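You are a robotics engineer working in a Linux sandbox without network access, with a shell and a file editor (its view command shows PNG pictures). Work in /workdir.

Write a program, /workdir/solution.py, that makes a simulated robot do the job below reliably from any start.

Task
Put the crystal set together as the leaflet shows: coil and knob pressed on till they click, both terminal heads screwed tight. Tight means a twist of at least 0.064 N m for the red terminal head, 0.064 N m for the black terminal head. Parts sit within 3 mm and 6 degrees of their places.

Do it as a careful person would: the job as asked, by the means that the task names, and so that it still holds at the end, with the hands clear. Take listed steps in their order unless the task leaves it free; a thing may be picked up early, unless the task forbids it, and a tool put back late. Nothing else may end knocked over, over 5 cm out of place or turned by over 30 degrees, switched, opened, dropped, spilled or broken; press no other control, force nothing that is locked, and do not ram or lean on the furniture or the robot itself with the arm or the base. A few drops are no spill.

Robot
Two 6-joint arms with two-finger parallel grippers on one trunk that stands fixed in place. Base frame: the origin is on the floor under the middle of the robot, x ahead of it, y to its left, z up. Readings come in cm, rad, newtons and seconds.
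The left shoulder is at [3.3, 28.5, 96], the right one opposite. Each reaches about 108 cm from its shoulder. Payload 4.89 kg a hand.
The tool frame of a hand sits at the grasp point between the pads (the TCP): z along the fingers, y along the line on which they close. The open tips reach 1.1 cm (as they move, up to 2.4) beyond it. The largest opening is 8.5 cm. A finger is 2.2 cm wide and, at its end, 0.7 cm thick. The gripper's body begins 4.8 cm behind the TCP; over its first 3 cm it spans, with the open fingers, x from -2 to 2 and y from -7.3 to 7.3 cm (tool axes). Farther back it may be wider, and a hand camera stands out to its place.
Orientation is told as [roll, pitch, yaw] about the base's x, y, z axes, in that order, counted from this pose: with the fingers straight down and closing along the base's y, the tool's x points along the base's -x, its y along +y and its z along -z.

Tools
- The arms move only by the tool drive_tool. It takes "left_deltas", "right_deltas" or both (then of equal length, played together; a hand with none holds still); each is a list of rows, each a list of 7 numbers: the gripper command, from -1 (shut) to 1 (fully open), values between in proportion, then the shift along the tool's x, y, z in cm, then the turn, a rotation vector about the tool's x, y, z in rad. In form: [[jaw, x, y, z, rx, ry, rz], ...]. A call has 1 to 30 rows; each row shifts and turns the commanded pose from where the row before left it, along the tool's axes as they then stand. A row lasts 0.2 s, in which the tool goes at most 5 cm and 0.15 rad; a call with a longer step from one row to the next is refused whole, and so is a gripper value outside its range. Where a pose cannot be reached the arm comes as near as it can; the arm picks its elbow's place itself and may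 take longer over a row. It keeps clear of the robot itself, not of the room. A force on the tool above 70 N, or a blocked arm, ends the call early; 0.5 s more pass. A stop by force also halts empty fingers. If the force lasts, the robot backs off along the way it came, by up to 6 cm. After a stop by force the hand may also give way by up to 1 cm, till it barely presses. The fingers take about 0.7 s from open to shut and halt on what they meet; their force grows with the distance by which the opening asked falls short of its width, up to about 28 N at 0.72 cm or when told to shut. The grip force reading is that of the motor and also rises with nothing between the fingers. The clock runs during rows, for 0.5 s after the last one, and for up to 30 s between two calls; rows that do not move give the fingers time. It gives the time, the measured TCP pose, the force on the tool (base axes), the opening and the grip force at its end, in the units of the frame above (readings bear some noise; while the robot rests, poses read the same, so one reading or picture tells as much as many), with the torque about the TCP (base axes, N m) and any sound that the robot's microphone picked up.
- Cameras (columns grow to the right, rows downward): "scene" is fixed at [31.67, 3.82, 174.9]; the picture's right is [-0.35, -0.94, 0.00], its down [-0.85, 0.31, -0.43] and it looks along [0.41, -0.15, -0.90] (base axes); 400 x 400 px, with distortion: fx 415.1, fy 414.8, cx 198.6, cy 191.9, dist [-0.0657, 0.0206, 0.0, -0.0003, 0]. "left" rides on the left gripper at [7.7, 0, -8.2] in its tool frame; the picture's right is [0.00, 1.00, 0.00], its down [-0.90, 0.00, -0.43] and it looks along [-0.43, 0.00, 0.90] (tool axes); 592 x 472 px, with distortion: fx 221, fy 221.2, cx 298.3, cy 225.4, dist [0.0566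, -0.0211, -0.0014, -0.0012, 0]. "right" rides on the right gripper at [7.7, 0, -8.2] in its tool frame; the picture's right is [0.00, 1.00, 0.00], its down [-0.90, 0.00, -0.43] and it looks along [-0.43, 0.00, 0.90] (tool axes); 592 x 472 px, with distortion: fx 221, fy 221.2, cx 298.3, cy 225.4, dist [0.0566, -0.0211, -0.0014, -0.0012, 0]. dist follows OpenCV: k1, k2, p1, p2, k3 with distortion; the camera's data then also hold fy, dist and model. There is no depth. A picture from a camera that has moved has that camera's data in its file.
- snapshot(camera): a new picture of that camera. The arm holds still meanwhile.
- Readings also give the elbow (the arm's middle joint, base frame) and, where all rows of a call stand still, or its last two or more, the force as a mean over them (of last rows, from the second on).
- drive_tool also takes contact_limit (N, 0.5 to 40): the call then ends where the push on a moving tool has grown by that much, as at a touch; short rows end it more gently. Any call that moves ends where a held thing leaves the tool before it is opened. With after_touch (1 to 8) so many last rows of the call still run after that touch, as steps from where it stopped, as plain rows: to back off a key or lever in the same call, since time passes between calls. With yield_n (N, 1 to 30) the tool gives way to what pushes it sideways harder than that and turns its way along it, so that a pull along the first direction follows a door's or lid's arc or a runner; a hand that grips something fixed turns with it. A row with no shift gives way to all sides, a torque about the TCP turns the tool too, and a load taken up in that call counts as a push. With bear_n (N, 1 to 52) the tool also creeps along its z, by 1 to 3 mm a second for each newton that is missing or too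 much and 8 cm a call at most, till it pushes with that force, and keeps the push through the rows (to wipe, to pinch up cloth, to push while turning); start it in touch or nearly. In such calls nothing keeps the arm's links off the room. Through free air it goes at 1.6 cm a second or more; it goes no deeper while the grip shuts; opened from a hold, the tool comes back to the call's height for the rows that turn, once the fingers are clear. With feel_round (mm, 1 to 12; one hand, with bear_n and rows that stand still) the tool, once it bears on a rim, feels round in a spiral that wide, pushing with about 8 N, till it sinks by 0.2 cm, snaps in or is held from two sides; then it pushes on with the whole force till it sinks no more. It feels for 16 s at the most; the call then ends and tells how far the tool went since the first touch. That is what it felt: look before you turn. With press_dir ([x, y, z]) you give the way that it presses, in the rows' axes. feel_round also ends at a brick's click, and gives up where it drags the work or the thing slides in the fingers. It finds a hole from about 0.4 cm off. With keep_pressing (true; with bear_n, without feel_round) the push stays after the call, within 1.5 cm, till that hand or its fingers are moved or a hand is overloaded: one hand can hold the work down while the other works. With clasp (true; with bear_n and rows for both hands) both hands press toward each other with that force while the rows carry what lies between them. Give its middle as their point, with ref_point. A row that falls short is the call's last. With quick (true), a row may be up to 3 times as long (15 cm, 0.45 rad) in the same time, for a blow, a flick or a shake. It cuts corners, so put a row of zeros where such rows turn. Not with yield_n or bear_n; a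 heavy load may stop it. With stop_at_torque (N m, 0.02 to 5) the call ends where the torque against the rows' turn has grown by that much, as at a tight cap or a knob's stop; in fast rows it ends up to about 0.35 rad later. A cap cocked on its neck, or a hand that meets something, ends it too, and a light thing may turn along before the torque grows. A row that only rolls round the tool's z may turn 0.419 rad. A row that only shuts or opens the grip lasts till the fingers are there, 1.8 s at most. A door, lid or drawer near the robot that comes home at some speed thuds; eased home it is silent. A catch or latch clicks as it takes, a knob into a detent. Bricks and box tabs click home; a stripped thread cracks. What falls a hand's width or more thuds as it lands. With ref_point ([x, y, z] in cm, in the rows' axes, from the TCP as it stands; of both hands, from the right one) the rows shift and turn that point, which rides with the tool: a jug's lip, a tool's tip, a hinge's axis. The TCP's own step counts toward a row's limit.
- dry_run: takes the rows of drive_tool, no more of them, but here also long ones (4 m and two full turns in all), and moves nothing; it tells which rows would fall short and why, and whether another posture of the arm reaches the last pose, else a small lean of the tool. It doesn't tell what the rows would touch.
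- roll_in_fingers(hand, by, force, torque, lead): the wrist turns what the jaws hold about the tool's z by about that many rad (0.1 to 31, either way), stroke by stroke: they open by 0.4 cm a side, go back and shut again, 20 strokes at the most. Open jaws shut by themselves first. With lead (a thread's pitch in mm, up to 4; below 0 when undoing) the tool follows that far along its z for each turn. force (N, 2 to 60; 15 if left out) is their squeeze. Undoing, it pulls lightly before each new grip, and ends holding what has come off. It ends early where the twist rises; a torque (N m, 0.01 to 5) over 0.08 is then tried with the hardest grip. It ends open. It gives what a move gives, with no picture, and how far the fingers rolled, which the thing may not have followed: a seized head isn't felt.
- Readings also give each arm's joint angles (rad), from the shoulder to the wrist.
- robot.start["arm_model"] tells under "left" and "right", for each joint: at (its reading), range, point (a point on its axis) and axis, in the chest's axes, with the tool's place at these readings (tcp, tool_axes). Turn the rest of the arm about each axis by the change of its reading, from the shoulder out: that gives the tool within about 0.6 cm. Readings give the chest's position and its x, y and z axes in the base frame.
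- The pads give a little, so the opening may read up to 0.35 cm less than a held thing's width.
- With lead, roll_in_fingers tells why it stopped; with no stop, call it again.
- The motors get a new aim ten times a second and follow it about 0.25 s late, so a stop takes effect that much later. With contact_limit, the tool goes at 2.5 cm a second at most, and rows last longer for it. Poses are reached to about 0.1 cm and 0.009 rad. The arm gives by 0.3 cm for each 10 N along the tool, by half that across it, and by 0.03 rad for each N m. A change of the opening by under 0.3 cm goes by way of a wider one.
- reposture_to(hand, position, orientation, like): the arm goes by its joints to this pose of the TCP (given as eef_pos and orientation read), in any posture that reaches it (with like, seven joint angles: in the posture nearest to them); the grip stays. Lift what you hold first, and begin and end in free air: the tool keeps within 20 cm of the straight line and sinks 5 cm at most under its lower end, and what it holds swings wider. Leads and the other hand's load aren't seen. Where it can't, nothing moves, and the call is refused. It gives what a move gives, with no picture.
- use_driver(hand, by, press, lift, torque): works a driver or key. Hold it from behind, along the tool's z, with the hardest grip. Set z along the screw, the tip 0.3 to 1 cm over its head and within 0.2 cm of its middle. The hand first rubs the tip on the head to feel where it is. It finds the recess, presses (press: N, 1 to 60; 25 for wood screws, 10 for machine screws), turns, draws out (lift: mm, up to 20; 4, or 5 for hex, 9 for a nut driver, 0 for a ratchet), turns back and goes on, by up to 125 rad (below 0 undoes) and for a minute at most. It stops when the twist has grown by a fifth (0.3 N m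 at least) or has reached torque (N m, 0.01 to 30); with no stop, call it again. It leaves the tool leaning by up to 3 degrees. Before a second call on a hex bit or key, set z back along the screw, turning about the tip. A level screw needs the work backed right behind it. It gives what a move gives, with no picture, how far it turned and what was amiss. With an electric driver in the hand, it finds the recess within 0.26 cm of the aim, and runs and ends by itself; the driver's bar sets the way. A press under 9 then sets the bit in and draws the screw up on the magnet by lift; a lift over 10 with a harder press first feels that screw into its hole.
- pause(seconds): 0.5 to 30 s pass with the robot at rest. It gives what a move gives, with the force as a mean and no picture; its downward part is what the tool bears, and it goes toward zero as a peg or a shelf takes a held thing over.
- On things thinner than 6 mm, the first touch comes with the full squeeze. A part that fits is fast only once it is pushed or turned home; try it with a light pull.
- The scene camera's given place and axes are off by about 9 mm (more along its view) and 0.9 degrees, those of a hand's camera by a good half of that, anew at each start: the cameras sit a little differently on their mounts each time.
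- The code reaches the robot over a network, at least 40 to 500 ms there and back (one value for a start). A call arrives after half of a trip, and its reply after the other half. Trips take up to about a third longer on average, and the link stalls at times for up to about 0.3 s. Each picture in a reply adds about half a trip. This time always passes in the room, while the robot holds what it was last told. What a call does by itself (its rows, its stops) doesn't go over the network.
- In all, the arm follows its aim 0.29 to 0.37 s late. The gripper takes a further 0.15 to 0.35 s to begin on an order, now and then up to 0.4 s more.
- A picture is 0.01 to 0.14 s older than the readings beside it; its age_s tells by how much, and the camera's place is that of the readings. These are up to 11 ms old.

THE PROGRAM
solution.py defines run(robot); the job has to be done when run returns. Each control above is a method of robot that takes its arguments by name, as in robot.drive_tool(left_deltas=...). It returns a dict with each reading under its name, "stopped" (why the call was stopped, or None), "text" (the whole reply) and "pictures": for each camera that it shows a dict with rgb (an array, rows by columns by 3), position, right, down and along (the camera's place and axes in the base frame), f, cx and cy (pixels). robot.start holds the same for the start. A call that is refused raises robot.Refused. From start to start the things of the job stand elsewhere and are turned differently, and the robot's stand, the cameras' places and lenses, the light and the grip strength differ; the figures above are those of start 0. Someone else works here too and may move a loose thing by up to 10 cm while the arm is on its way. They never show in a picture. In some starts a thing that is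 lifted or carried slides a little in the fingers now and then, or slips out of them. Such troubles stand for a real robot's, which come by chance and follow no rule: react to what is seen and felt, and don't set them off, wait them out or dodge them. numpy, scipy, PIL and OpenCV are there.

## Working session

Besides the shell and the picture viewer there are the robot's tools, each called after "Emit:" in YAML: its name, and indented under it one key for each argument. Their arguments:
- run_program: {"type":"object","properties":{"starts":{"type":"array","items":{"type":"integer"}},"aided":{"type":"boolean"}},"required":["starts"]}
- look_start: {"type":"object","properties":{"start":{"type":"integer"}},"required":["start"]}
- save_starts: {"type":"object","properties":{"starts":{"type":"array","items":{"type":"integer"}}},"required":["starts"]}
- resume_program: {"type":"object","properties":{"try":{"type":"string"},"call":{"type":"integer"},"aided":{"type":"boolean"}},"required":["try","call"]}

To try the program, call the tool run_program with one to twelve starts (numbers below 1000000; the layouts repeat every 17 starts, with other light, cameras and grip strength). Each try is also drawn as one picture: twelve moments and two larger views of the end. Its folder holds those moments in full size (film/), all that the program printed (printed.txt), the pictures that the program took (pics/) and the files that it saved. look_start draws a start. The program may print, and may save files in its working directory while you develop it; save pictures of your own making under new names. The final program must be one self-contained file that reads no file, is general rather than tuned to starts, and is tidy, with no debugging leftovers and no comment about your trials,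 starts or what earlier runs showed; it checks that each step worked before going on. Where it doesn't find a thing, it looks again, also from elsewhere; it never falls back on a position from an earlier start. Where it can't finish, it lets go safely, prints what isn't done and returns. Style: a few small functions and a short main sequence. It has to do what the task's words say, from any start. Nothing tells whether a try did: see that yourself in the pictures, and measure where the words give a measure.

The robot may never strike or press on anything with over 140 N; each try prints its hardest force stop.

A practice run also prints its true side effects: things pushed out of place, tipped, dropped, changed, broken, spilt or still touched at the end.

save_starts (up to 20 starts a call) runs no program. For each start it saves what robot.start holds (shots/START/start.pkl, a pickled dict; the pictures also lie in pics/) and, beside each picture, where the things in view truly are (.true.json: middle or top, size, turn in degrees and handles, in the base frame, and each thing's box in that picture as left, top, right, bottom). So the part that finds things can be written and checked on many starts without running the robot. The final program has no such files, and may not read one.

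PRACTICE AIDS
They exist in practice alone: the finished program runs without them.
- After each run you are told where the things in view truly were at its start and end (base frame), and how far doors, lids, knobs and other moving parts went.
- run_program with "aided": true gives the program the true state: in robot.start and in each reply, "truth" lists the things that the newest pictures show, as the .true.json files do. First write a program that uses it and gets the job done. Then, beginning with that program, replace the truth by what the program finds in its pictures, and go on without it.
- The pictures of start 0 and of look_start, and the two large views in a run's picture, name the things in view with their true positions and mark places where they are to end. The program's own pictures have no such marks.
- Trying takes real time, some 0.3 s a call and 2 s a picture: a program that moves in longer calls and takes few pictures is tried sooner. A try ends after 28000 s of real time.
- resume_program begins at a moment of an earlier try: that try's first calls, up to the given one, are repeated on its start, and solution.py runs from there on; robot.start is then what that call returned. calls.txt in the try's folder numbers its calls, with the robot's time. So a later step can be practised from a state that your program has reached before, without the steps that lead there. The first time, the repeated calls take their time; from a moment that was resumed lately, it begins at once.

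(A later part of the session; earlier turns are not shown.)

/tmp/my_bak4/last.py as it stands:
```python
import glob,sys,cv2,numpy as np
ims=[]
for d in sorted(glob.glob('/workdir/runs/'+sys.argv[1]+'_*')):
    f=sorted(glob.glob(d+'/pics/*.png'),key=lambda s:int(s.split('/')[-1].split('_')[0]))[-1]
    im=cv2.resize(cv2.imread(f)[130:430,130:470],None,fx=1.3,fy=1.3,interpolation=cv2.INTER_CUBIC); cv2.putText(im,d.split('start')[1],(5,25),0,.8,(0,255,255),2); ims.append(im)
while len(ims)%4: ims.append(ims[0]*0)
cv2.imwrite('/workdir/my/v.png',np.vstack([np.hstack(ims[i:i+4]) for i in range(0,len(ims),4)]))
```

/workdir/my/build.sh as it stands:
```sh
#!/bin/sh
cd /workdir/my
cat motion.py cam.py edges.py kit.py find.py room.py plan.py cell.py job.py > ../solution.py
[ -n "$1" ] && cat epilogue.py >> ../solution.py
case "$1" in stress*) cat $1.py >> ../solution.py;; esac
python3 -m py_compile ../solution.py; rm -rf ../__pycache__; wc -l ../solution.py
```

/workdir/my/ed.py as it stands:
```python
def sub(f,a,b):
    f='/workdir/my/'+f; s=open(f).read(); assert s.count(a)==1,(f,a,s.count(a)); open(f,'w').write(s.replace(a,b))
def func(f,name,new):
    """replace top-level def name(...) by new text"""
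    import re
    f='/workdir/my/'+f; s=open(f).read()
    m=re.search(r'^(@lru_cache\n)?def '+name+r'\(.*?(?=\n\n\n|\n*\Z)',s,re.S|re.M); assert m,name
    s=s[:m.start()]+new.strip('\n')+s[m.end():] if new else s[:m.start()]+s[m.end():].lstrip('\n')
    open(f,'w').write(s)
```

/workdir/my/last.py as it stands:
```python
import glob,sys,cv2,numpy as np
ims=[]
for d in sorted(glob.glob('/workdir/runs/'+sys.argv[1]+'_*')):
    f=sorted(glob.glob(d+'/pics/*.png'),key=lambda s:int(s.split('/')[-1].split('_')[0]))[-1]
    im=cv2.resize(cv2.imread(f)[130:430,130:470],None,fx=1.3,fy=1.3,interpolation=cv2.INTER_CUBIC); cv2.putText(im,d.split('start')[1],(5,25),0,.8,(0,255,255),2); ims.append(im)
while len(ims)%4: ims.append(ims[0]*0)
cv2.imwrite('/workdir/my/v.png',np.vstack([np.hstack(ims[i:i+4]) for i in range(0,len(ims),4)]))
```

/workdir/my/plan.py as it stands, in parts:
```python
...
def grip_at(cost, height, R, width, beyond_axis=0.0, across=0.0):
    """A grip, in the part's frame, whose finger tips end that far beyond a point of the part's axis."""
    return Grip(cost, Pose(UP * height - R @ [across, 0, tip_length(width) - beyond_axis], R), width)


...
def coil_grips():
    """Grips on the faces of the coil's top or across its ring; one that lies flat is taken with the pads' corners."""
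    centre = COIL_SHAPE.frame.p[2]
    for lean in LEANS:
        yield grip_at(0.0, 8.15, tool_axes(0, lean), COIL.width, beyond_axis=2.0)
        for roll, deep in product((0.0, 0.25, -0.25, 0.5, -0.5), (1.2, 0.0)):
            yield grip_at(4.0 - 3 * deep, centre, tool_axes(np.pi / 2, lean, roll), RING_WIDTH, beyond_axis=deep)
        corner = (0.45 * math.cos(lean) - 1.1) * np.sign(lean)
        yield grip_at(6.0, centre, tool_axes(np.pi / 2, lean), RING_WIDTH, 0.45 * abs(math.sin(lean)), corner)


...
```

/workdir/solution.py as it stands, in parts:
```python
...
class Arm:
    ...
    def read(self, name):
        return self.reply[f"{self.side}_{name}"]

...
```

```bash
cd /workdir; for f in runs/01[789]_*/log.txt runs/02*/log.txt; do echo -n "$(dirname $f | cut -d/ -f2): "; grep ">> plan" $f | grep " coil " | awk '{for(i=1;i<=NF;i++) if($i=="cost") printf "%s/%s ", $(i+1), $(i+3)}'; echo; done
```

```text
017_start12: 
017_start5: 3.05/0.40 2.06/0.40 0.92/0.40 
017_start8: 0.99/0.40 0.99/0.40 0.65/0.40 
018_start51: 1.06/0.00 1.08/0.00 0.14/0.00 0.25/0.00 1.69/0.00 0.69/0.00 1.58/0.00 0.29/0.00 0.22/0.00 0.25/0.00 0.67/0.00 0.28/0.00 
018_start52: 2.44/0.40 1.92/0.00 0.15/0.00 
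018_start53: 
018_start54: 1.03/0.40 1.03/0.40 0.32/0.00 
018_start55: 0.38/0.00 0.38/0.00 0.38/0.00 0.30/0.00 
018_start57: 1.22/0.00 1.20/0.00 0.08/0.00 
018_start58: 3.48/0.00 3.48/0.00 0.24/0.00 
018_start60: 
018_start61: 
018_start62: 
018_start63: 0.64/0.40 0.64/0.40 0.58/0.00 
018_start64: 0.69/0.00 0.69/0.00 0.31/0.00 
019_start65: 1.85/0.40 1.83/0.40 
019_start66: 0.65/0.00 0.65/0.00 
019_start67: 0.68/0.00 0.69/0.00 
019_start68: 1.05/0.00 1.07/0.00 
019_start69: 1.91/0.00 1.91/0.00 
019_start70: 0.56/0.00 0.56/0.00 
019_start72: 0.38/0.00 0.38/0.00 
019_start73: 3.06/0.40 2.07/0.40 
019_start75: 3.47/0.00 3.47/0.00 
019_start77: 1.65/0.00 0.66/0.00 
019_start78: 
019_start79: 0.65/0.00 0.67/0.00 0.67/0.00 0.68/0.00 
020_start80: 
020_start87: 
020_start88: 
020_start91: 0.97/0.00 0.98/0.00 1.79/0.40 1.89/0.40 2.31/0.00 2.33/0.40 0.52/0.00 
020_start95: 0.21/0.00 0.21/0.00 0.21/0.00 0.21/0.00 0.31/0.00 0.20/0.00 0.41/0.00 0.22/0.00 0.22/0.00 1.03/0.40 
022_start120: 1.58/0.00 1.61/0.00 0.96/0.40 2.60/0.00 
022_start122: 1.05/0.40 1.05/0.40 0.33/0.00 10.39/6.00 
022_start123: 0.37/0.00 0.37/0.00 0.28/0.00 0.28/0.00 4.57/2.00 9.41/6.00 8.44/6.00 0.25/0.00 8.49/6.00 0.25/0.00 0.24/0.00 8.47/6.00 0.25/0.00 8.47/6.00 0.25/0.00 8.50/6.00 
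022_start126: 4.05/0.40 4.05/0.40 2.33/0.00 2.69/0.00 2.61/0.00 2.36/0.00 2.69/0.00 2.58/0.00 2.33/0.00 2.58/0.00 
022_start130: 0.66/0.00 0.67/0.00 0.13/0.00 1.95/0.00 0.07/0.00 0.06/0.00 0.15/0.00 0.07/0.00 
022_start133: 1.79/0.40 1.80/0.40 1.19/0.00 2.95/2.00 7.94/4.00 6.98/4.00 
024_start221: 1.05/0.00 1.06/0.00 1.47/0.40 1.40/0.40 1.11/0.00 1.49/0.40 1.40/0.40 1.52/0.40 1.26/0.00 1.41/0.00 
024_start224: 1.05/0.40 1.05/0.40 1.34/0.00 1.33/0.00 1.07/0.40 1.34/0.00 1.34/0.00 1.01/0.40 1.34/0.00 1.33/0.00 
024_start227: 0.98/0.40 0.98/0.40 0.60/0.40 0.81/0.40 
024_start229: 0.82/0.40 0.82/0.40 0.66/0.40 8.63/6.00 
024_start232: 1.66/0.00 0.68/0.00 0.26/0.00 3.66/2.00 9.64/6.00 9.80/6.00 
024_start235: 2.82/0.40 1.82/0.40 1.26/0.00 1.22/0.00 1.24/0.00 1.25/0.00 1.19/0.00 1.92/0.40 1.25/0.00 1.21/0.00 
026_start238: 0.94/0.40 0.94/0.40 0.23/0.00 11.07/6.00 10.31/6.00 0.40/0.00 10.56/6.00 9.16/6.00 0.24/0.00 9.92/6.00 9.28/6.00 
026_start241: 1.00/0.40 1.00/0.40 0.32/0.00 0.35/0.00 8.79/6.00 0.36/0.00 0.35/0.00 7.08/4.00 0.36/0.00 9.54/6.00 9.43/6.00 
026_start246: 0.82/0.40 0.82/0.40 0.85/0.40 1.98/0.40 0.99/0.40 1.87/0.40 1.00/0.40 1.00/0.40 1.27/0.40 1.01/0.40 1.00/0.40 1.32/0.40 1.64/0.40 1.11/0.40 1.24/0.40 1.01/0.40 2.47/0.40 1.24/0.40 0.62/0.40 1.65/0.40 1.36/0.40 
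028_start239: 1.95/0.00 1.93/0.00 4.13/0.00 2.05/0.40 2.09/0.40 2.05/0.40 2.04/0.40 2.10/0.40 2.04/0.40 2.05/0.40 
028_start244: 0.98/0.40 0.98/0.40 0.98/0.40 0.98/0.40 
028_start251: 1.00/0.40 1.00/0.40 1.00/0.40 1.00/0.40 
029_start256: 1.92/0.00 1.92/0.00 1.54/0.40 1.54/0.40 0.98/0.40 8.44/6.00 8.43/6.00 
029_start261: 0.98/0.40 0.98/0.40 0.99/0.40 0.99/0.40 0.63/0.00 6.75/4.00 6.76/4.00 0.60/0.40 6.72/4.00 0.59/0.40 6.71/4.00 
029_start263: 0.99/0.40 0.99/0.40 0.98/0.40 0.98/0.40 0.66/0.40 9.79/6.00 9.56/6.00 
```

```bash
cd /workdir; python3 - <<'E'
exec(open('/workdir/my/ed.py').read())
sub('plan.py','grip_at(4.0 - 3 * deep,','grip_at(7.6 - 6 * deep,')
E
my/build.sh; awk 'length>120' solution.py; python3 -m pyflakes solution.py 2>&1 | head; grep -n "open(\|pickle\|DEV\|truth" solution.py; mkdir -p my/bak5; cp my/{motion,cam,edges,kit,find,room,plan,cell,job}.py my/bak5/; cp solution.py my/bak5/solution.py; md5sum solution.py
```

```text
1567 ../solution.py
python3.13: No module named pyflakes
204008988c259ed8b8aa521e5b54ac13  solution.py
```

Emit:
run_program:
  starts: [340,341,343,344,345,347,349,350,352,353,354,355]

```text
start 340: the program ran to its end; ended at 820 s after 373 calls; force stops 0; side effects: none; picture: runs/030_start340/film.png
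truly, at the start (base frame, cm): crystal set middle [79.4, 5.5, 78.3], turned 33.0 degrees; crystal cup middle [60.1, 13.5, 76.3], turned -116.0 degrees; glass tube middle [63.1, -14.1, 76.0], turned -86.0 degrees; whisker cap middle [67.4, 13.5, 78.0], turned -44.0 degrees; green ring coil middle [93.1, -10.3, 79.8], turned -44.0 degrees; cream skirted knob middle [87.0, -12.3, 76.1], turned -109.0 degrees; red terminal head middle [52.0, 0.7, 75.9], turned -41.0 degrees; black terminal head middle [61.7, 16.7, 75.9], turned 88.0 degrees; blue t-shirt middle [48.4, 32.6, 78.8]; wash basket middle [47.4, 30.4, 76.5], turned -135.0 degrees; yellow duster middle [70.0, 47.9, 75.8]; teal job board middle [77.1, -1.6, 75.8], turned -44.0 degrees
truly, at the end (base frame, cm): crystal set middle [79.4, 5.4, 78.3], turned 32.0 degrees; crystal cup middle [74.1, 4.2, 80.9], turned -130.0 degrees; glass tube middle [74.1, 4.1, 81.9], turned -114.0 degrees; whisker cap middle [74.1, 4.1, 84.2], turned -58.0 degrees; green ring coil middle [80.7, 10.6, 84.3], turned 32.0 degrees; cream skirted knob middle [81.6, 3.5, 81.3], turned -107.0 degrees; red terminal head middle [76.1, -2.0, 81.2], turned -55.0 degrees; black terminal head middle [87.5, 5.3, 81.2], turned 18.0 degrees; blue t-shirt middle [48.4, 32.6, 78.8]; wash basket middle [47.4, 30.4, 76.5], turned -135.0 degrees
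Trying again: the coil does not find its seat.
The crystal set is put together.

start 341: the program ran to its end; ended at 1695 s after 951 calls; force stops 0; side effects: cs cup on the floor; picture: runs/030_start341/film.png
truly, at the start (base frame, cm): crystal set middle [87.8, 15.3, 78.3], turned 129.0 degrees; crystal cup middle [56.9, 6.9, 75.2], turned -150.0 degrees; glass tube middle [58.3, 17.3, 77.1], turned 170.0 degrees; whisker cap middle [71.8, 23.7, 78.0], turned -45.0 degrees; green ring coil middle [97.2, -0.4, 79.8], turned -45.0 degrees; cream skirted knob middle [78.4, -11.7, 76.1], turned -161.0 degrees; red terminal head middle [78.0, 7.8, 75.9], turned 109.0 degrees; black terminal head middle [81.2, 3.5, 75.9], turned 62.0 degrees; blue t-shirt middle [51.9, 43.2, 78.8]; wash basket middle [50.9, 41.0, 76.5], turned -135.0 degrees; yellow duster middle [73.6, 58.5, 75.8]; crystal set leaflet middle [96.9, 36.7, 87.3], turned -46.0 degrees; teal job board middle [81.3, 8.5, 75.8], turned -45.0 degrees
truly, at the end (base frame, cm): crystal set middle [87.7, 15.4, 78.3], turned 128.0 degrees; crystal cup middle [43.1, -21.2, 1.2], turned 102.0 degrees; glass tube middle [58.3, 17.3, 77.1], turned 170.0 degrees; whisker cap middle [71.8, 23.7, 78.0], turned -45.0 degrees; green ring coil middle [97.2, -0.4, 79.8], turned -45.0 degrees; cream skirted knob middle [89.4, 17.8, 81.3], turned -138.0 degrees; red terminal head middle [95.4, 12.8, 81.2], turned 103.0 degrees; black terminal head middle [87.0, 23.5, 81.2], turned 56.0 degrees; blue t-shirt middle [51.9, 43.2, 78.8]; wash basket middle [50.9, 41.0, 76.5], turned -135.0 degrees
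Trying again: stopped in row 8 (left hand): the held thing left the tool; the commanded pose is now the measured one.
Trying again: no hand can take the crystal cup.
Trying again: the crystal cup is not where it was expected.
Trying again: the crystal cup is not where it was expected.
Trying again: no hand can take the crystal cup.
Trying again: the crystal cup is not where it was expected.
Trying again: no hand can take the crystal cup.
Trying again: the crystal cup is not where it was expected.
Trying again: the crystal cup is not where it was expected.
Trying again: the crystal cup is not where it was expected.
Trying again: the crystal cup is not where it was expected.
Trying again: the crystal cup is not where it was expected.
Trying again: the crystal cup is not where it was expected.
Trying again: the crystal cup is not where it was expected.
Trying again: the crystal cup is not where it was expected.
Trying again: the crystal cup is not where it was expected.
Stopped: the crystal cup could not be put on. Not done: crystal cup, glass tube, whisker cap, coil.

start 343: the program ran to its end; ended at 718 s after 300 calls; force stops 0; side effects: none; picture: runs/030_start343/film.png
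truly, at the start (base frame, cm): crystal set middle [77.7, 9.3, 78.3], turned -102.0 degrees; crystal cup middle [61.9, -4.0, 75.2], turned -72.0 degrees; glass tube middle [54.2, 12.2, 77.1], turned 5.0 degrees; whisker cap middle [64.7, 23.7, 78.0], turned -45.0 degrees; green ring coil middle [90.2, -0.4, 79.8], turned -45.0 degrees; cream skirted knob middle [68.7, -7.8, 76.1], turned 180.0 degrees; red terminal head middle [76.3, -12.1, 75.9], turned 44.0 degrees; black terminal head middle [48.8, 19.2, 75.9], turned 176.0 degrees; blue t-shirt middle [44.9, 43.2, 78.8]; yellow duster middle [66.5, 58.5, 75.8]; wash basket middle [43.8, 41.0, 76.5], turned -135.0 degrees; crystal set leaflet middle [97.9, 31.7, 87.3], turned -31.0 degrees; teal job board middle [74.2, 8.5, 75.8], turned -45.0 degrees
truly, at the end (base frame, cm): crystal set middle [77.6, 9.1, 78.3], turned -101.0 degrees; crystal cup middle [80.3, 13.8, 80.9], turned -83.0 degrees; glass tube middle [80.3, 13.8, 81.9], turned -5.0 degrees; whisker cap middle [80.3, 13.7, 84.2], turned -56.0 degrees; green ring coil middle [80.6, 4.7, 84.3], turned -101.0 degrees; cream skirted knob middle [74.7, 8.8, 81.3], turned -161.0 degrees; red terminal head middle [74.5, 16.6, 81.2], turned 63.0 degrees; black terminal head middle [72.0, 3.2, 81.2], turned 61.0 degrees; blue t-shirt middle [44.9, 43.2, 78.8]; wash basket middle [43.8, 41.0, 76.5], turned -135.0 degrees
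The crystal set is put together.

start 344: the program ran to its end; ended at 899 s after 437 calls; force stops 0; side effects: none; picture: runs/030_start344/film.png
truly, at the start (base frame, cm): crystal set middle [82.6, 0.1, 78.3], turned 117.0 degrees; crystal cup middle [53.5, 7.9, 76.3], turned -95.0 degrees; glass tube middle [58.0, -9.8, 77.1], turned -94.0 degrees; whisker cap middle [64.7, 9.5, 78.0], turned -45.0 degrees; green ring coil middle [90.2, -14.5, 79.8], turned -45.0 degrees; cream skirted knob middle [75.6, -24.1, 76.1], turned 127.0 degrees; red terminal head middle [66.6, -25.3, 74.8], turned -26.0 degrees; black terminal head middle [55.9, 14.9, 75.9], turned 106.0 degrees; blue t-shirt middle [44.9, 29.0, 78.8]; wash basket middle [43.8, 26.9, 76.5], turned -135.0 degrees; teal job board middle [74.2, -5.7, 75.8], turned -45.0 degrees
truly, at the end (base frame, cm): crystal set middle [82.3, 0.0, 78.3], turned 114.0 degrees; crystal cup middle [82.7, -5.5, 80.9], turned 170.0 degrees; glass tube middle [82.7, -5.5, 81.9], turned -70.0 degrees; whisker cap middle [82.7, -5.5, 84.2], turned -51.0 degrees; green ring coil middle [77.2, 2.0, 84.3], turned -66.0 degrees; cream skirted knob middle [84.5, 1.9, 81.3], turned 132.0 degrees; red terminal head middle [89.0, -4.4, 81.2], turned -57.0 degrees; black terminal head middle [83.6, 8.0, 81.2], turned -6.0 degrees; blue t-shirt middle [44.9, 29.0, 78.8]
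Trying again: the knob has been moved.
The crystal set is put together.

start 345: the program ran to its end; ended at 880 s after 405 calls; force stops 0; side effects: none; picture: runs/030_start345/film.png
truly, at the start (base frame, cm): crystal set middle [90.8, 10.5, 78.3], turned 115.0 degrees; crystal cup middle [75.9, -8.1, 76.3], turned 129.0 degrees; glass tube middle [69.7, 10.2, 77.1], turned -35.0 degrees; whisker cap middle [75.2, 20.2, 78.0], turned -45.0 degrees; green ring coil middle [100.7, -3.8, 79.8], turned -45.0 degrees; cream skirted knob middle [77.4, 2.7, 76.1], turned 17.0 degrees; red terminal head middle [81.7, -9.9, 75.9], turned -60.0 degrees; black terminal head middle [81.7, -18.1, 74.9], turned 139.0 degrees; blue t-shirt middle [55.5, 39.6, 78.8]; wash basket middle [54.4, 37.5, 76.5], turned -135.0 degrees
truly, at the end (base frame, cm): crystal set middle [90.5, 10.5, 78.3], turned 115.0 degrees; crystal cup middle [91.1, 5.1, 80.9], turned 140.0 degrees; glass tube middle [91.1, 5.1, 81.9], turned -40.0 degrees; whisker cap middle [91.1, 5.2, 84.2], turned -65.0 degrees; green ring coil middle [85.5, 12.4, 84.3], turned -65.0 degrees; cream skirted knob middle [92.7, 12.5, 81.3], turned 12.0 degrees; red terminal head middle [97.4, 6.3, 81.2], turned -50.0 degrees; black terminal head middle [91.6, 18.6, 81.2], turned -59.0 degrees; blue t-shirt middle [55.5, 39.6, 78.8]; wash basket middle [54.4, 37.5, 76.5], turned -135.0 degrees
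The crystal set is put together.

start 347: the program ran to its end; ended at 1077 s after 445 calls; force stops 0; side effects: none; picture: runs/030_start347/film.png
truly, at the start (base frame, cm): crystal set middle [89.0, 8.9, 78.3], turned 25.0 degrees; crystal cup middle [80.7, -1.5, 76.3], turned -128.0 degrees; glass tube middle [58.8, 13.8, 77.1], turned -31.0 degrees; whisker cap middle [75.3, 20.2, 78.0], turned -45.0 degrees; green ring coil middle [100.8, -3.9, 79.8], turned -45.0 degrees; cream skirted knob middle [65.7, 1.2, 76.1], turned -77.0 degrees; red terminal head middle [92.2, -17.7, 75.9], turned -133.0 degrees; black terminal head middle [84.5, 24.4, 75.9], turned -168.0 degrees; blue t-shirt middle [55.5, 39.6, 78.8]; wash basket middle [54.4, 37.5, 76.5], turned -135.0 degrees; teal job board middle [84.9, 4.9, 75.8], turned -45.0 degrees
truly, at the end (base frame, cm): crystal set middle [88.8, 8.8, 78.3], turned 24.0 degrees; glass tube middle [83.3, 8.3, 81.9], turned -49.0 degrees; whisker cap middle [83.2, 8.3, 84.2], turned -66.0 degrees; green ring coil middle [90.7, 13.8, 84.3], turned 24.0 degrees; cream skirted knob middle [90.7, 6.6, 81.3], turned -68.0 degrees; red terminal head middle [84.4, 2.0, 81.2], turned -109.0 degrees; black terminal head middle [96.8, 7.6, 81.2], turned 112.0 degrees; blue t-shirt middle [55.5, 39.6, 78.8]; wash basket middle [54.4, 37.5, 76.5], turned -135.0 degrees
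Trying again: the base is not where it was.
The crystal set is put together.

start 349: the program ran to its end; ended at 718 s after 381 calls; force stops 0; side effects: none; picture: runs/030_start349/film.png
truly, at the start (base frame, cm): crystal set middle [80.6, 0.0, 78.3], turned 64.0 degrees; crystal cup middle [59.1, -9.8, 75.3], turned -151.0 degrees; glass tube middle [67.8, -13.9, 77.1], turned -100.0 degrees; whisker cap middle [66.9, 12.7, 78.0], turned -47.0 degrees; green ring coil middle [91.8, -12.0, 79.8], turned -47.0 degrees; cream skirted knob middle [73.9, -22.2, 76.1], turned -111.0 degrees; red terminal head middle [51.5, 0.4, 75.9], turned -66.0 degrees; black terminal head middle [95.3, -5.5, 75.9], turned 82.0 degrees; blue t-shirt middle [48.4, 32.6, 78.8]; wash basket middle [47.4, 30.4, 76.5], turned -135.0 degrees; teal job board middle [76.1, -2.8, 75.8], turned -47.0 degrees
truly, at the end (base frame, cm): crystal set middle [80.5, -0.1, 78.3], turned 63.0 degrees; crystal cup middle [76.5, -4.0, 80.9], turned -173.0 degrees; glass tube middle [76.6, -4.0, 81.9], turned -96.0 degrees; whisker cap middle [76.6, -4.0, 84.2], turned -57.0 degrees; green ring coil middle [78.9, 5.0, 84.3], turned 63.0 degrees; cream skirted knob middle [83.4, -0.7, 81.3], turned -61.0 degrees; red terminal head middle [81.3, -8.2, 81.2], turned -77.0 degrees; black terminal head middle [87.5, 3.9, 81.2], turned 58.0 degrees; blue t-shirt middle [48.4, 32.6, 78.8]; wash basket middle [47.4, 30.4, 76.5], turned -135.0 degrees
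Trying again: the crystal cup is not where it was expected.
The crystal set is put together.

start 350: the program ran to its end; ended at 668 s after 368 calls; force stops 0; side effects: none; picture: runs/030_start350/film.png
truly, at the start (base frame, cm): crystal set middle [56.7, -42.8, 78.3], turned 99.0 degrees; crystal cup middle [40.9, -42.6, 76.3], turned 11.0 degrees; glass tube middle [34.5, -50.6, 77.1], turned 114.0 degrees; whisker cap middle [52.5, -27.9, 78.0], turned -90.0 degrees; green ring coil middle [53.7, -62.9, 79.8], turned -90.0 degrees; cream skirted knob middle [30.6, -42.3, 75.7], turned 76.0 degrees; red terminal head middle [58.8, -23.1, 75.9], turned 179.0 degrees; black terminal head middle [33.1, -63.3, 75.9], turned 77.0 degrees; blue t-shirt middle [52.2, -1.2, 78.8]; wash basket middle [50.0, -2.0, 76.5], turned -180.0 degrees; folded blue t-shirt middle [48.4, -91.4, 76.9], turned -89.0 degrees
truly, at the end (base frame, cm): crystal set middle [56.9, -42.7, 78.3], turned 99.0 degrees; crystal cup middle [55.9, -48.1, 80.9], turned 19.0 degrees; glass tube middle [55.9, -48.2, 81.9], turned 167.0 degrees; whisker cap middle [55.9, -48.1, 84.2], turned -111.0 degrees; green ring coil middle [52.6, -39.6, 84.3], turned -81.0 degrees; cream skirted knob middle [59.5, -41.5, 81.3], turned -6.0 degrees; red terminal head middle [62.3, -48.8, 81.2], turned 83.0 degrees; black terminal head middle [60.2, -35.3, 81.2], turned 130.0 degrees; teal job board middle [48.6, -45.4, 75.8], turned -90.0 degrees
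Trying again: the red terminal head has been moved.
The crystal set is put together.

start 352: the program ran to its end; ended at 746 s after 382 calls; force stops 0; side effects: none; picture: runs/030_start352/film.png
truly, at the start (base frame, cm): crystal set middle [75.7, 2.8, 78.3], turned -45.0 degrees; crystal cup middle [52.0, -1.6, 75.2], turned 9.0 degrees; glass tube middle [69.0, 20.8, 77.1], turned 66.0 degrees; whisker cap middle [64.7, 16.6, 78.0], turned -45.0 degrees; green ring coil middle [90.2, -7.4, 79.8], turned -45.0 degrees; cream skirted knob middle [72.1, -10.4, 76.1], turned -51.0 degrees; red terminal head middle [62.6, -15.1, 74.8], turned -47.0 degrees; black terminal head middle [77.0, 18.9, 75.9], turned -157.0 degrees; blue t-shirt middle [44.9, 36.1, 78.8]; wash basket middle [43.8, 33.9, 76.5], turned -135.0 degrees; yellow duster middle [66.5, 51.4, 75.8]; teal job board middle [74.2, 1.4, 75.8], turned -45.0 degrees
truly, at the end (base frame, cm): crystal set middle [75.7, 2.9, 78.3], turned -45.0 degrees; crystal cup middle [73.3, 7.8, 80.9], turned -51.0 degrees; glass tube middle [73.3, 7.8, 81.9], turned 81.0 degrees; whisker cap middle [73.2, 7.8, 84.2], turned -45.0 degrees; green ring coil middle [81.1, 2.9, 84.3], turned -45.0 degrees; cream skirted knob middle [74.3, 0.3, 81.3], turned -67.0 degrees; red terminal head middle [67.8, 4.6, 81.2], turned 143.0 degrees; black terminal head middle [77.4, -5.0, 81.2], turned 175.0 degrees; blue t-shirt middle [44.9, 36.1, 78.8]; wash basket middle [43.8, 33.9, 76.5], turned -135.0 degrees
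Trying again: the red terminal head has been moved.
The crystal set is put together.

start 353: the program ran to its end; ended at 723 s after 361 calls; force stops 0; side effects: none; picture: runs/030_start353/film.png
truly, at the start (base frame, cm): crystal set middle [78.6, 16.1, 78.3], turned 84.0 degrees; crystal cup middle [65.2, -1.6, 76.3], turned 29.0 degrees; glass tube middle [61.2, 9.2, 77.1], turned 102.0 degrees; whisker cap middle [64.7, 23.7, 78.0], turned -45.0 degrees; green ring coil middle [90.2, -0.4, 79.8], turned -45.0 degrees; cream skirted knob middle [77.1, -11.4, 76.1], turned 135.0 degrees; red terminal head middle [84.8, -0.1, 75.9], turned -114.0 degrees; black terminal head middle [58.2, -1.1, 74.8], turned -78.0 degrees; crystal set leaflet middle [95.8, 36.6, 87.3], turned -33.0 degrees; blue t-shirt middle [44.9, 43.2, 78.8]; teal job board middle [74.2, 8.5, 75.8], turned -45.0 degrees; yellow duster middle [66.5, 58.5, 75.8]; wash basket middle [43.8, 41.0, 76.5], turned -135.0 degrees
truly, at the end (base frame, cm): crystal set middle [78.3, 16.2, 78.3], turned 83.0 degrees; crystal cup middle [75.8, 11.3, 80.9], turned 51.0 degrees; glass tube middle [75.8, 11.3, 81.9], turned 125.0 degrees; whisker cap middle [75.7, 11.3, 84.2], turned -47.0 degrees; green ring coil middle [75.0, 20.4, 84.3], turned 83.0 degrees; cream skirted knob middle [81.2, 16.7, 81.3], turned 158.0 degrees; red terminal head middle [81.8, 8.9, 81.2], turned -107.0 degrees; black terminal head middle [83.5, 22.4, 81.2], turned -87.0 degrees; blue t-shirt middle [44.9, 43.2, 78.8]; wash basket middle [43.8, 41.0, 76.5], turned -135.0 degrees
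The crystal set is put together.

start 354: the program ran to its end; ended at 1184 s after 542 calls; force stops 0; side effects: none; picture: runs/030_start354/film.png
truly, at the start (base frame, cm): crystal set middle [90.3, 8.7, 78.3], turned 91.0 degrees; crystal cup middle [83.9, -17.8, 76.3], turned 128.0 degrees; glass tube middle [56.7, 13.1, 77.1], turned -101.0 degrees; whisker cap middle [74.2, 19.6, 78.0], turned -47.0 degrees; green ring coil middle [98.9, -5.1, 79.8], turned -47.0 degrees; cream skirted knob middle [92.4, -16.3, 76.1], turned -167.0 degrees; red terminal head middle [73.1, 25.1, 75.9], turned 24.0 degrees; black terminal head middle [61.9, 9.8, 75.9], turned 76.0 degrees; blue t-shirt middle [55.5, 39.6, 78.8]; wash basket middle [54.4, 37.5, 76.5], turned -135.0 degrees; yellow duster middle [77.1, 55.0, 75.8]
truly, at the end (base frame, cm): crystal set middle [90.3, 8.8, 78.3], turned 88.0 degrees; crystal cup middle [88.3, 3.7, 80.9], turned 143.0 degrees; glass tube middle [88.3, 3.7, 81.9], turned -176.0 degrees; whisker cap middle [88.3, 3.7, 84.2], turned -62.0 degrees; green ring coil middle [86.6, 12.7, 84.3], turned -91.0 degrees; cream skirted knob middle [93.1, 9.5, 81.3], turned -138.0 degrees; red terminal head middle [94.5, 1.9, 81.2], turned 84.0 degrees; black terminal head middle [94.9, 15.5, 81.2], turned 92.0 degrees; blue t-shirt middle [55.5, 39.6, 78.8]; wash basket middle [54.4, 37.5, 76.5], turned -135.0 degrees
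Trying again: the base is not where it was.
Trying again: the base is not where it was.
Trying again: the knob has been moved.
The crystal set is put together.

start 355: the program ran to its end; ended at 687 s after 374 calls; force stops 0; side effects: none; picture: runs/030_start355/film.png
truly, at the start (base frame, cm): crystal set middle [86.0, 13.4, 78.3], turned -131.0 degrees; crystal cup middle [77.1, -0.1, 76.3], turned 21.0 degrees; glass tube middle [66.6, 35.6, 77.1], turned -135.0 degrees; whisker cap middle [68.2, 27.2, 78.0], turned -45.0 degrees; green ring coil middle [93.7, 3.2, 79.8], turned -45.0 degrees; cream skirted knob middle [72.1, -7.5, 75.7], turned -71.0 degrees; red terminal head middle [88.2, 1.1, 75.9], turned -167.0 degrees; black terminal head middle [64.8, 14.9, 75.9], turned -27.0 degrees; blue t-shirt middle [48.4, 46.7, 78.8]; yellow duster middle [70.0, 62.0, 75.8]; wash basket middle [47.4, 44.5, 76.5], turned -135.0 degrees; teal job board middle [77.8, 12.0, 75.8], turned -45.0 degrees; crystal set leaflet middle [103.9, 36.2, 87.3], turned -41.0 degrees
truly, at the end (base frame, cm): crystal set middle [85.9, 13.3, 78.3], turned -131.0 degrees; crystal cup middle [90.6, 16.0, 80.9], turned -6.0 degrees; glass tube middle [90.6, 16.0, 81.9], turned 117.0 degrees; whisker cap middle [90.5, 16.0, 84.2], turned -56.0 degrees; green ring coil middle [86.2, 7.9, 84.3], turned 49.0 degrees; cream skirted knob middle [83.2, 14.5, 81.3], turned -23.0 degrees; red terminal head middle [87.0, 21.3, 81.2], turned -118.0 degrees; black terminal head middle [78.1, 11.0, 81.2], turned -23.0 degrees; blue t-shirt middle [48.4, 46.7, 78.8]; wash basket middle [47.4, 44.5, 76.5], turned -135.0 degrees
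Trying again: the red terminal head has been moved.
The crystal set is put together.
```

```bash
cd /workdir; cat my/ends.py; python3 my/ends.py <<'E'
340 79.4 5.4 32 74.1 4.2 80.9 74.1 4.1 81.9 74.1 4.1 84.2 80.7 10.6 84.3 81.6 3.5 81.3 76.1 -2.0 81.2 87.5 5.3 81.2 32
343 77.6 9.1 -101 80.3 13.8 80.9 80.3 13.8 81.9 80.3 13.7 84.2 80.6 4.7 84.3 74.7 8.8 81.3 74.5 16.6 81.2 72.0 3.2 81.2 -101
344 82.3 0.0 114 82.7 -5.5 80.9 82.7 -5.5 81.9 82.7 -5.5 84.2 77.2 2.0 84.3 84.5 1.9 81.3 89.0 -4.4 81.2 83.6 8.0 81.2 -66
345 90.5 10.5 115 91.1 5.1 80.9 91.1 5.1 81.9 91.1 5.2 84.2 85.5 12.4 84.3 92.7 12.5 81.3 97.4 6.3 81.2 91.6 18.6 81.2 -65
347 88.8 8.8 24 83.3 8.3 80.9 83.3 8.3 81.9 83.2 8.3 84.2 90.7 13.8 84.3 90.7 6.6 81.3 84.4 2.0 81.2 96.8 7.6 81.2 24
349 80.5 -0.1 63 76.5 -4.0 80.9 76.6 -4.0 81.9 76.6 -4.0 84.2 78.9 5.0 84.3 83.4 -0.7 81.3 81.3 -8.2 81.2 87.5 3.9 81.2 63
350 56.9 -42.7 99 55.9 -48.1 80.9 55.9 -48.2 81.9 55.9 -48.1 84.2 52.6 -39.6 84.3 59.5 -41.5 81.3 62.3 -48.8 81.2 60.2 -35.3 81.2 -81
352 75.7 2.9 -45 73.3 7.8 80.9 73.3 7.8 81.9 73.2 7.8 84.2 81.1 2.9 84.3 74.3 0.3 81.3 67.8 4.6 81.2 77.4 -5.0 81.2 -45
353 78.3 16.2 83 75.8 11.3 80.9 75.8 11.3 81.9 75.7 11.3 84.2 75.0 20.4 84.3 81.2 16.7 81.3 81.8 8.9 81.2 83.5 22.4 81.2 83
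354 90.3 8.8 88 88.3 3.7 80.9 88.3 3.7 81.9 88.3 3.7 84.2 86.6 12.7 84.3 93.1 9.5 81.3 94.5 1.9 81.2 94.9 15.5 81.2 -91
355 85.9 13.3 -131 90.6 16.0 80.9 90.6 16.0 81.9 90.5 16.0 84.2 86.2 7.9 84.3 83.2 14.5 81.3 87.0 21.3 81.2 78.1 11.0 81.2 49
E
python3 my/last.py 030; ls runs/030_start341 runs/030_start341/pics | head -30; ls runs/030_start341/pics | wc -l; grep -n "left the tool" runs/030_start341/calls.txt; head -5 runs/030_start341/calls.txt
```

```text
"""stdin: one line per start: start bx by yaw, then x y z of cup tube cap coil knob red black, coil yaw"""
import sys,numpy as np
H=dict(cup=(-5.2,1.8,80.9),tube=(-5.2,1.8,81.9),cap=(-5.2,1.8,84.2),coil=(3.78,3.8,84.3),knob=(.8,-2.8,81.3),red=(-6.8,-4.4,81.2),black=(6.8,-4.4,81.2))
for l in sys.stdin:
    v=np.array(l.split(),float); a=np.radians(v[3]); R=np.array([[np.cos(a),-np.sin(a)],[np.sin(a),np.cos(a)]]); o=[]
    for (n,h),p in zip(H.items(),v[4:25].reshape(7,3)): o.append(f'{n} {10*np.linalg.norm(np.r_[R.T@(p[:2]-v[1:3]),p[2]]-h):.1f}')
    print(int(v[0]),*o,'mm; coil turn',(v[25]-v[3]+90)%180-90)
340 cup 0.7 tube 1.0 cap 1.0 coil 1.1 knob 0.6 red 1.5 black 0.3 mm; coil turn 0.0
343 cup 0.8 tube 0.8 cap 1.7 coil 0.4 knob 0.5 red 0.8 black 0.7 mm; coil turn 0.0
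344 cup 0.7 tube 0.7 cap 0.7 coil 1.3 knob 0.4 red 0.9 black 0.5 mm; coil turn 0.0
345 cup 0.8 tube 0.8 cap 1.8 coil 0.9 knob 0.9 red 1.1 black 0.8 mm; coil turn 0.0
347 cup 0.3 tube 0.3 cap 1.2 coil 0.1 knob 0.4 red 0.3 black 0.5 mm; coil turn 0.0
349 cup 0.9 tube 1.1 cap 1.1 coil 0.7 knob 0.6 red 0.5 black 0.6 mm; coil turn 0.0
350 cup 0.4 tube 0.9 cap 0.4 coil 0.6 knob 0.5 red 0.7 black 0.2 mm; coil turn 0.0
352 cup 0.5 tube 0.5 cap 1.1 coil 0.4 knob 0.6 red 0.2 black 0.2 mm; coil turn 0.0
353 cup 0.9 tube 0.9 cap 1.8 coil 0.2 knob 0.5 red 0.4 black 0.1 mm; coil turn 0.0
354 cup 0.4 tube 0.4 cap 0.4 coil 0.4 knob 0.3 red 0.6 black 0.7 mm; coil turn 1.0
355 cup 0.8 tube 0.8 cap 1.8 coil 1.0 knob 0.7 red 0.4 black 0.6 mm; coil turn 0.0
runs/030_start341:
calls.txt
film
film.png
pics
printed.txt
solution.py

runs/030_start341/pics:
000_left.json
000_left.png
000_right.json
000_right.png
000_scene.json
000_scene.png
004_scene.json
004_scene.png
009_right.json
009_right.png
011_right.json
011_right.png
013_right.json
013_right.png
016_right.json
016_right.png
018_right.json
018_right.png
020_right.json
020_right.png
023_right.json
694
1 2.8 s drive_tool
2 5.7 s drive_tool
3 5.8 s snapshot
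4 6.9 s drive_tool
5 7.9 s drive_tool
```

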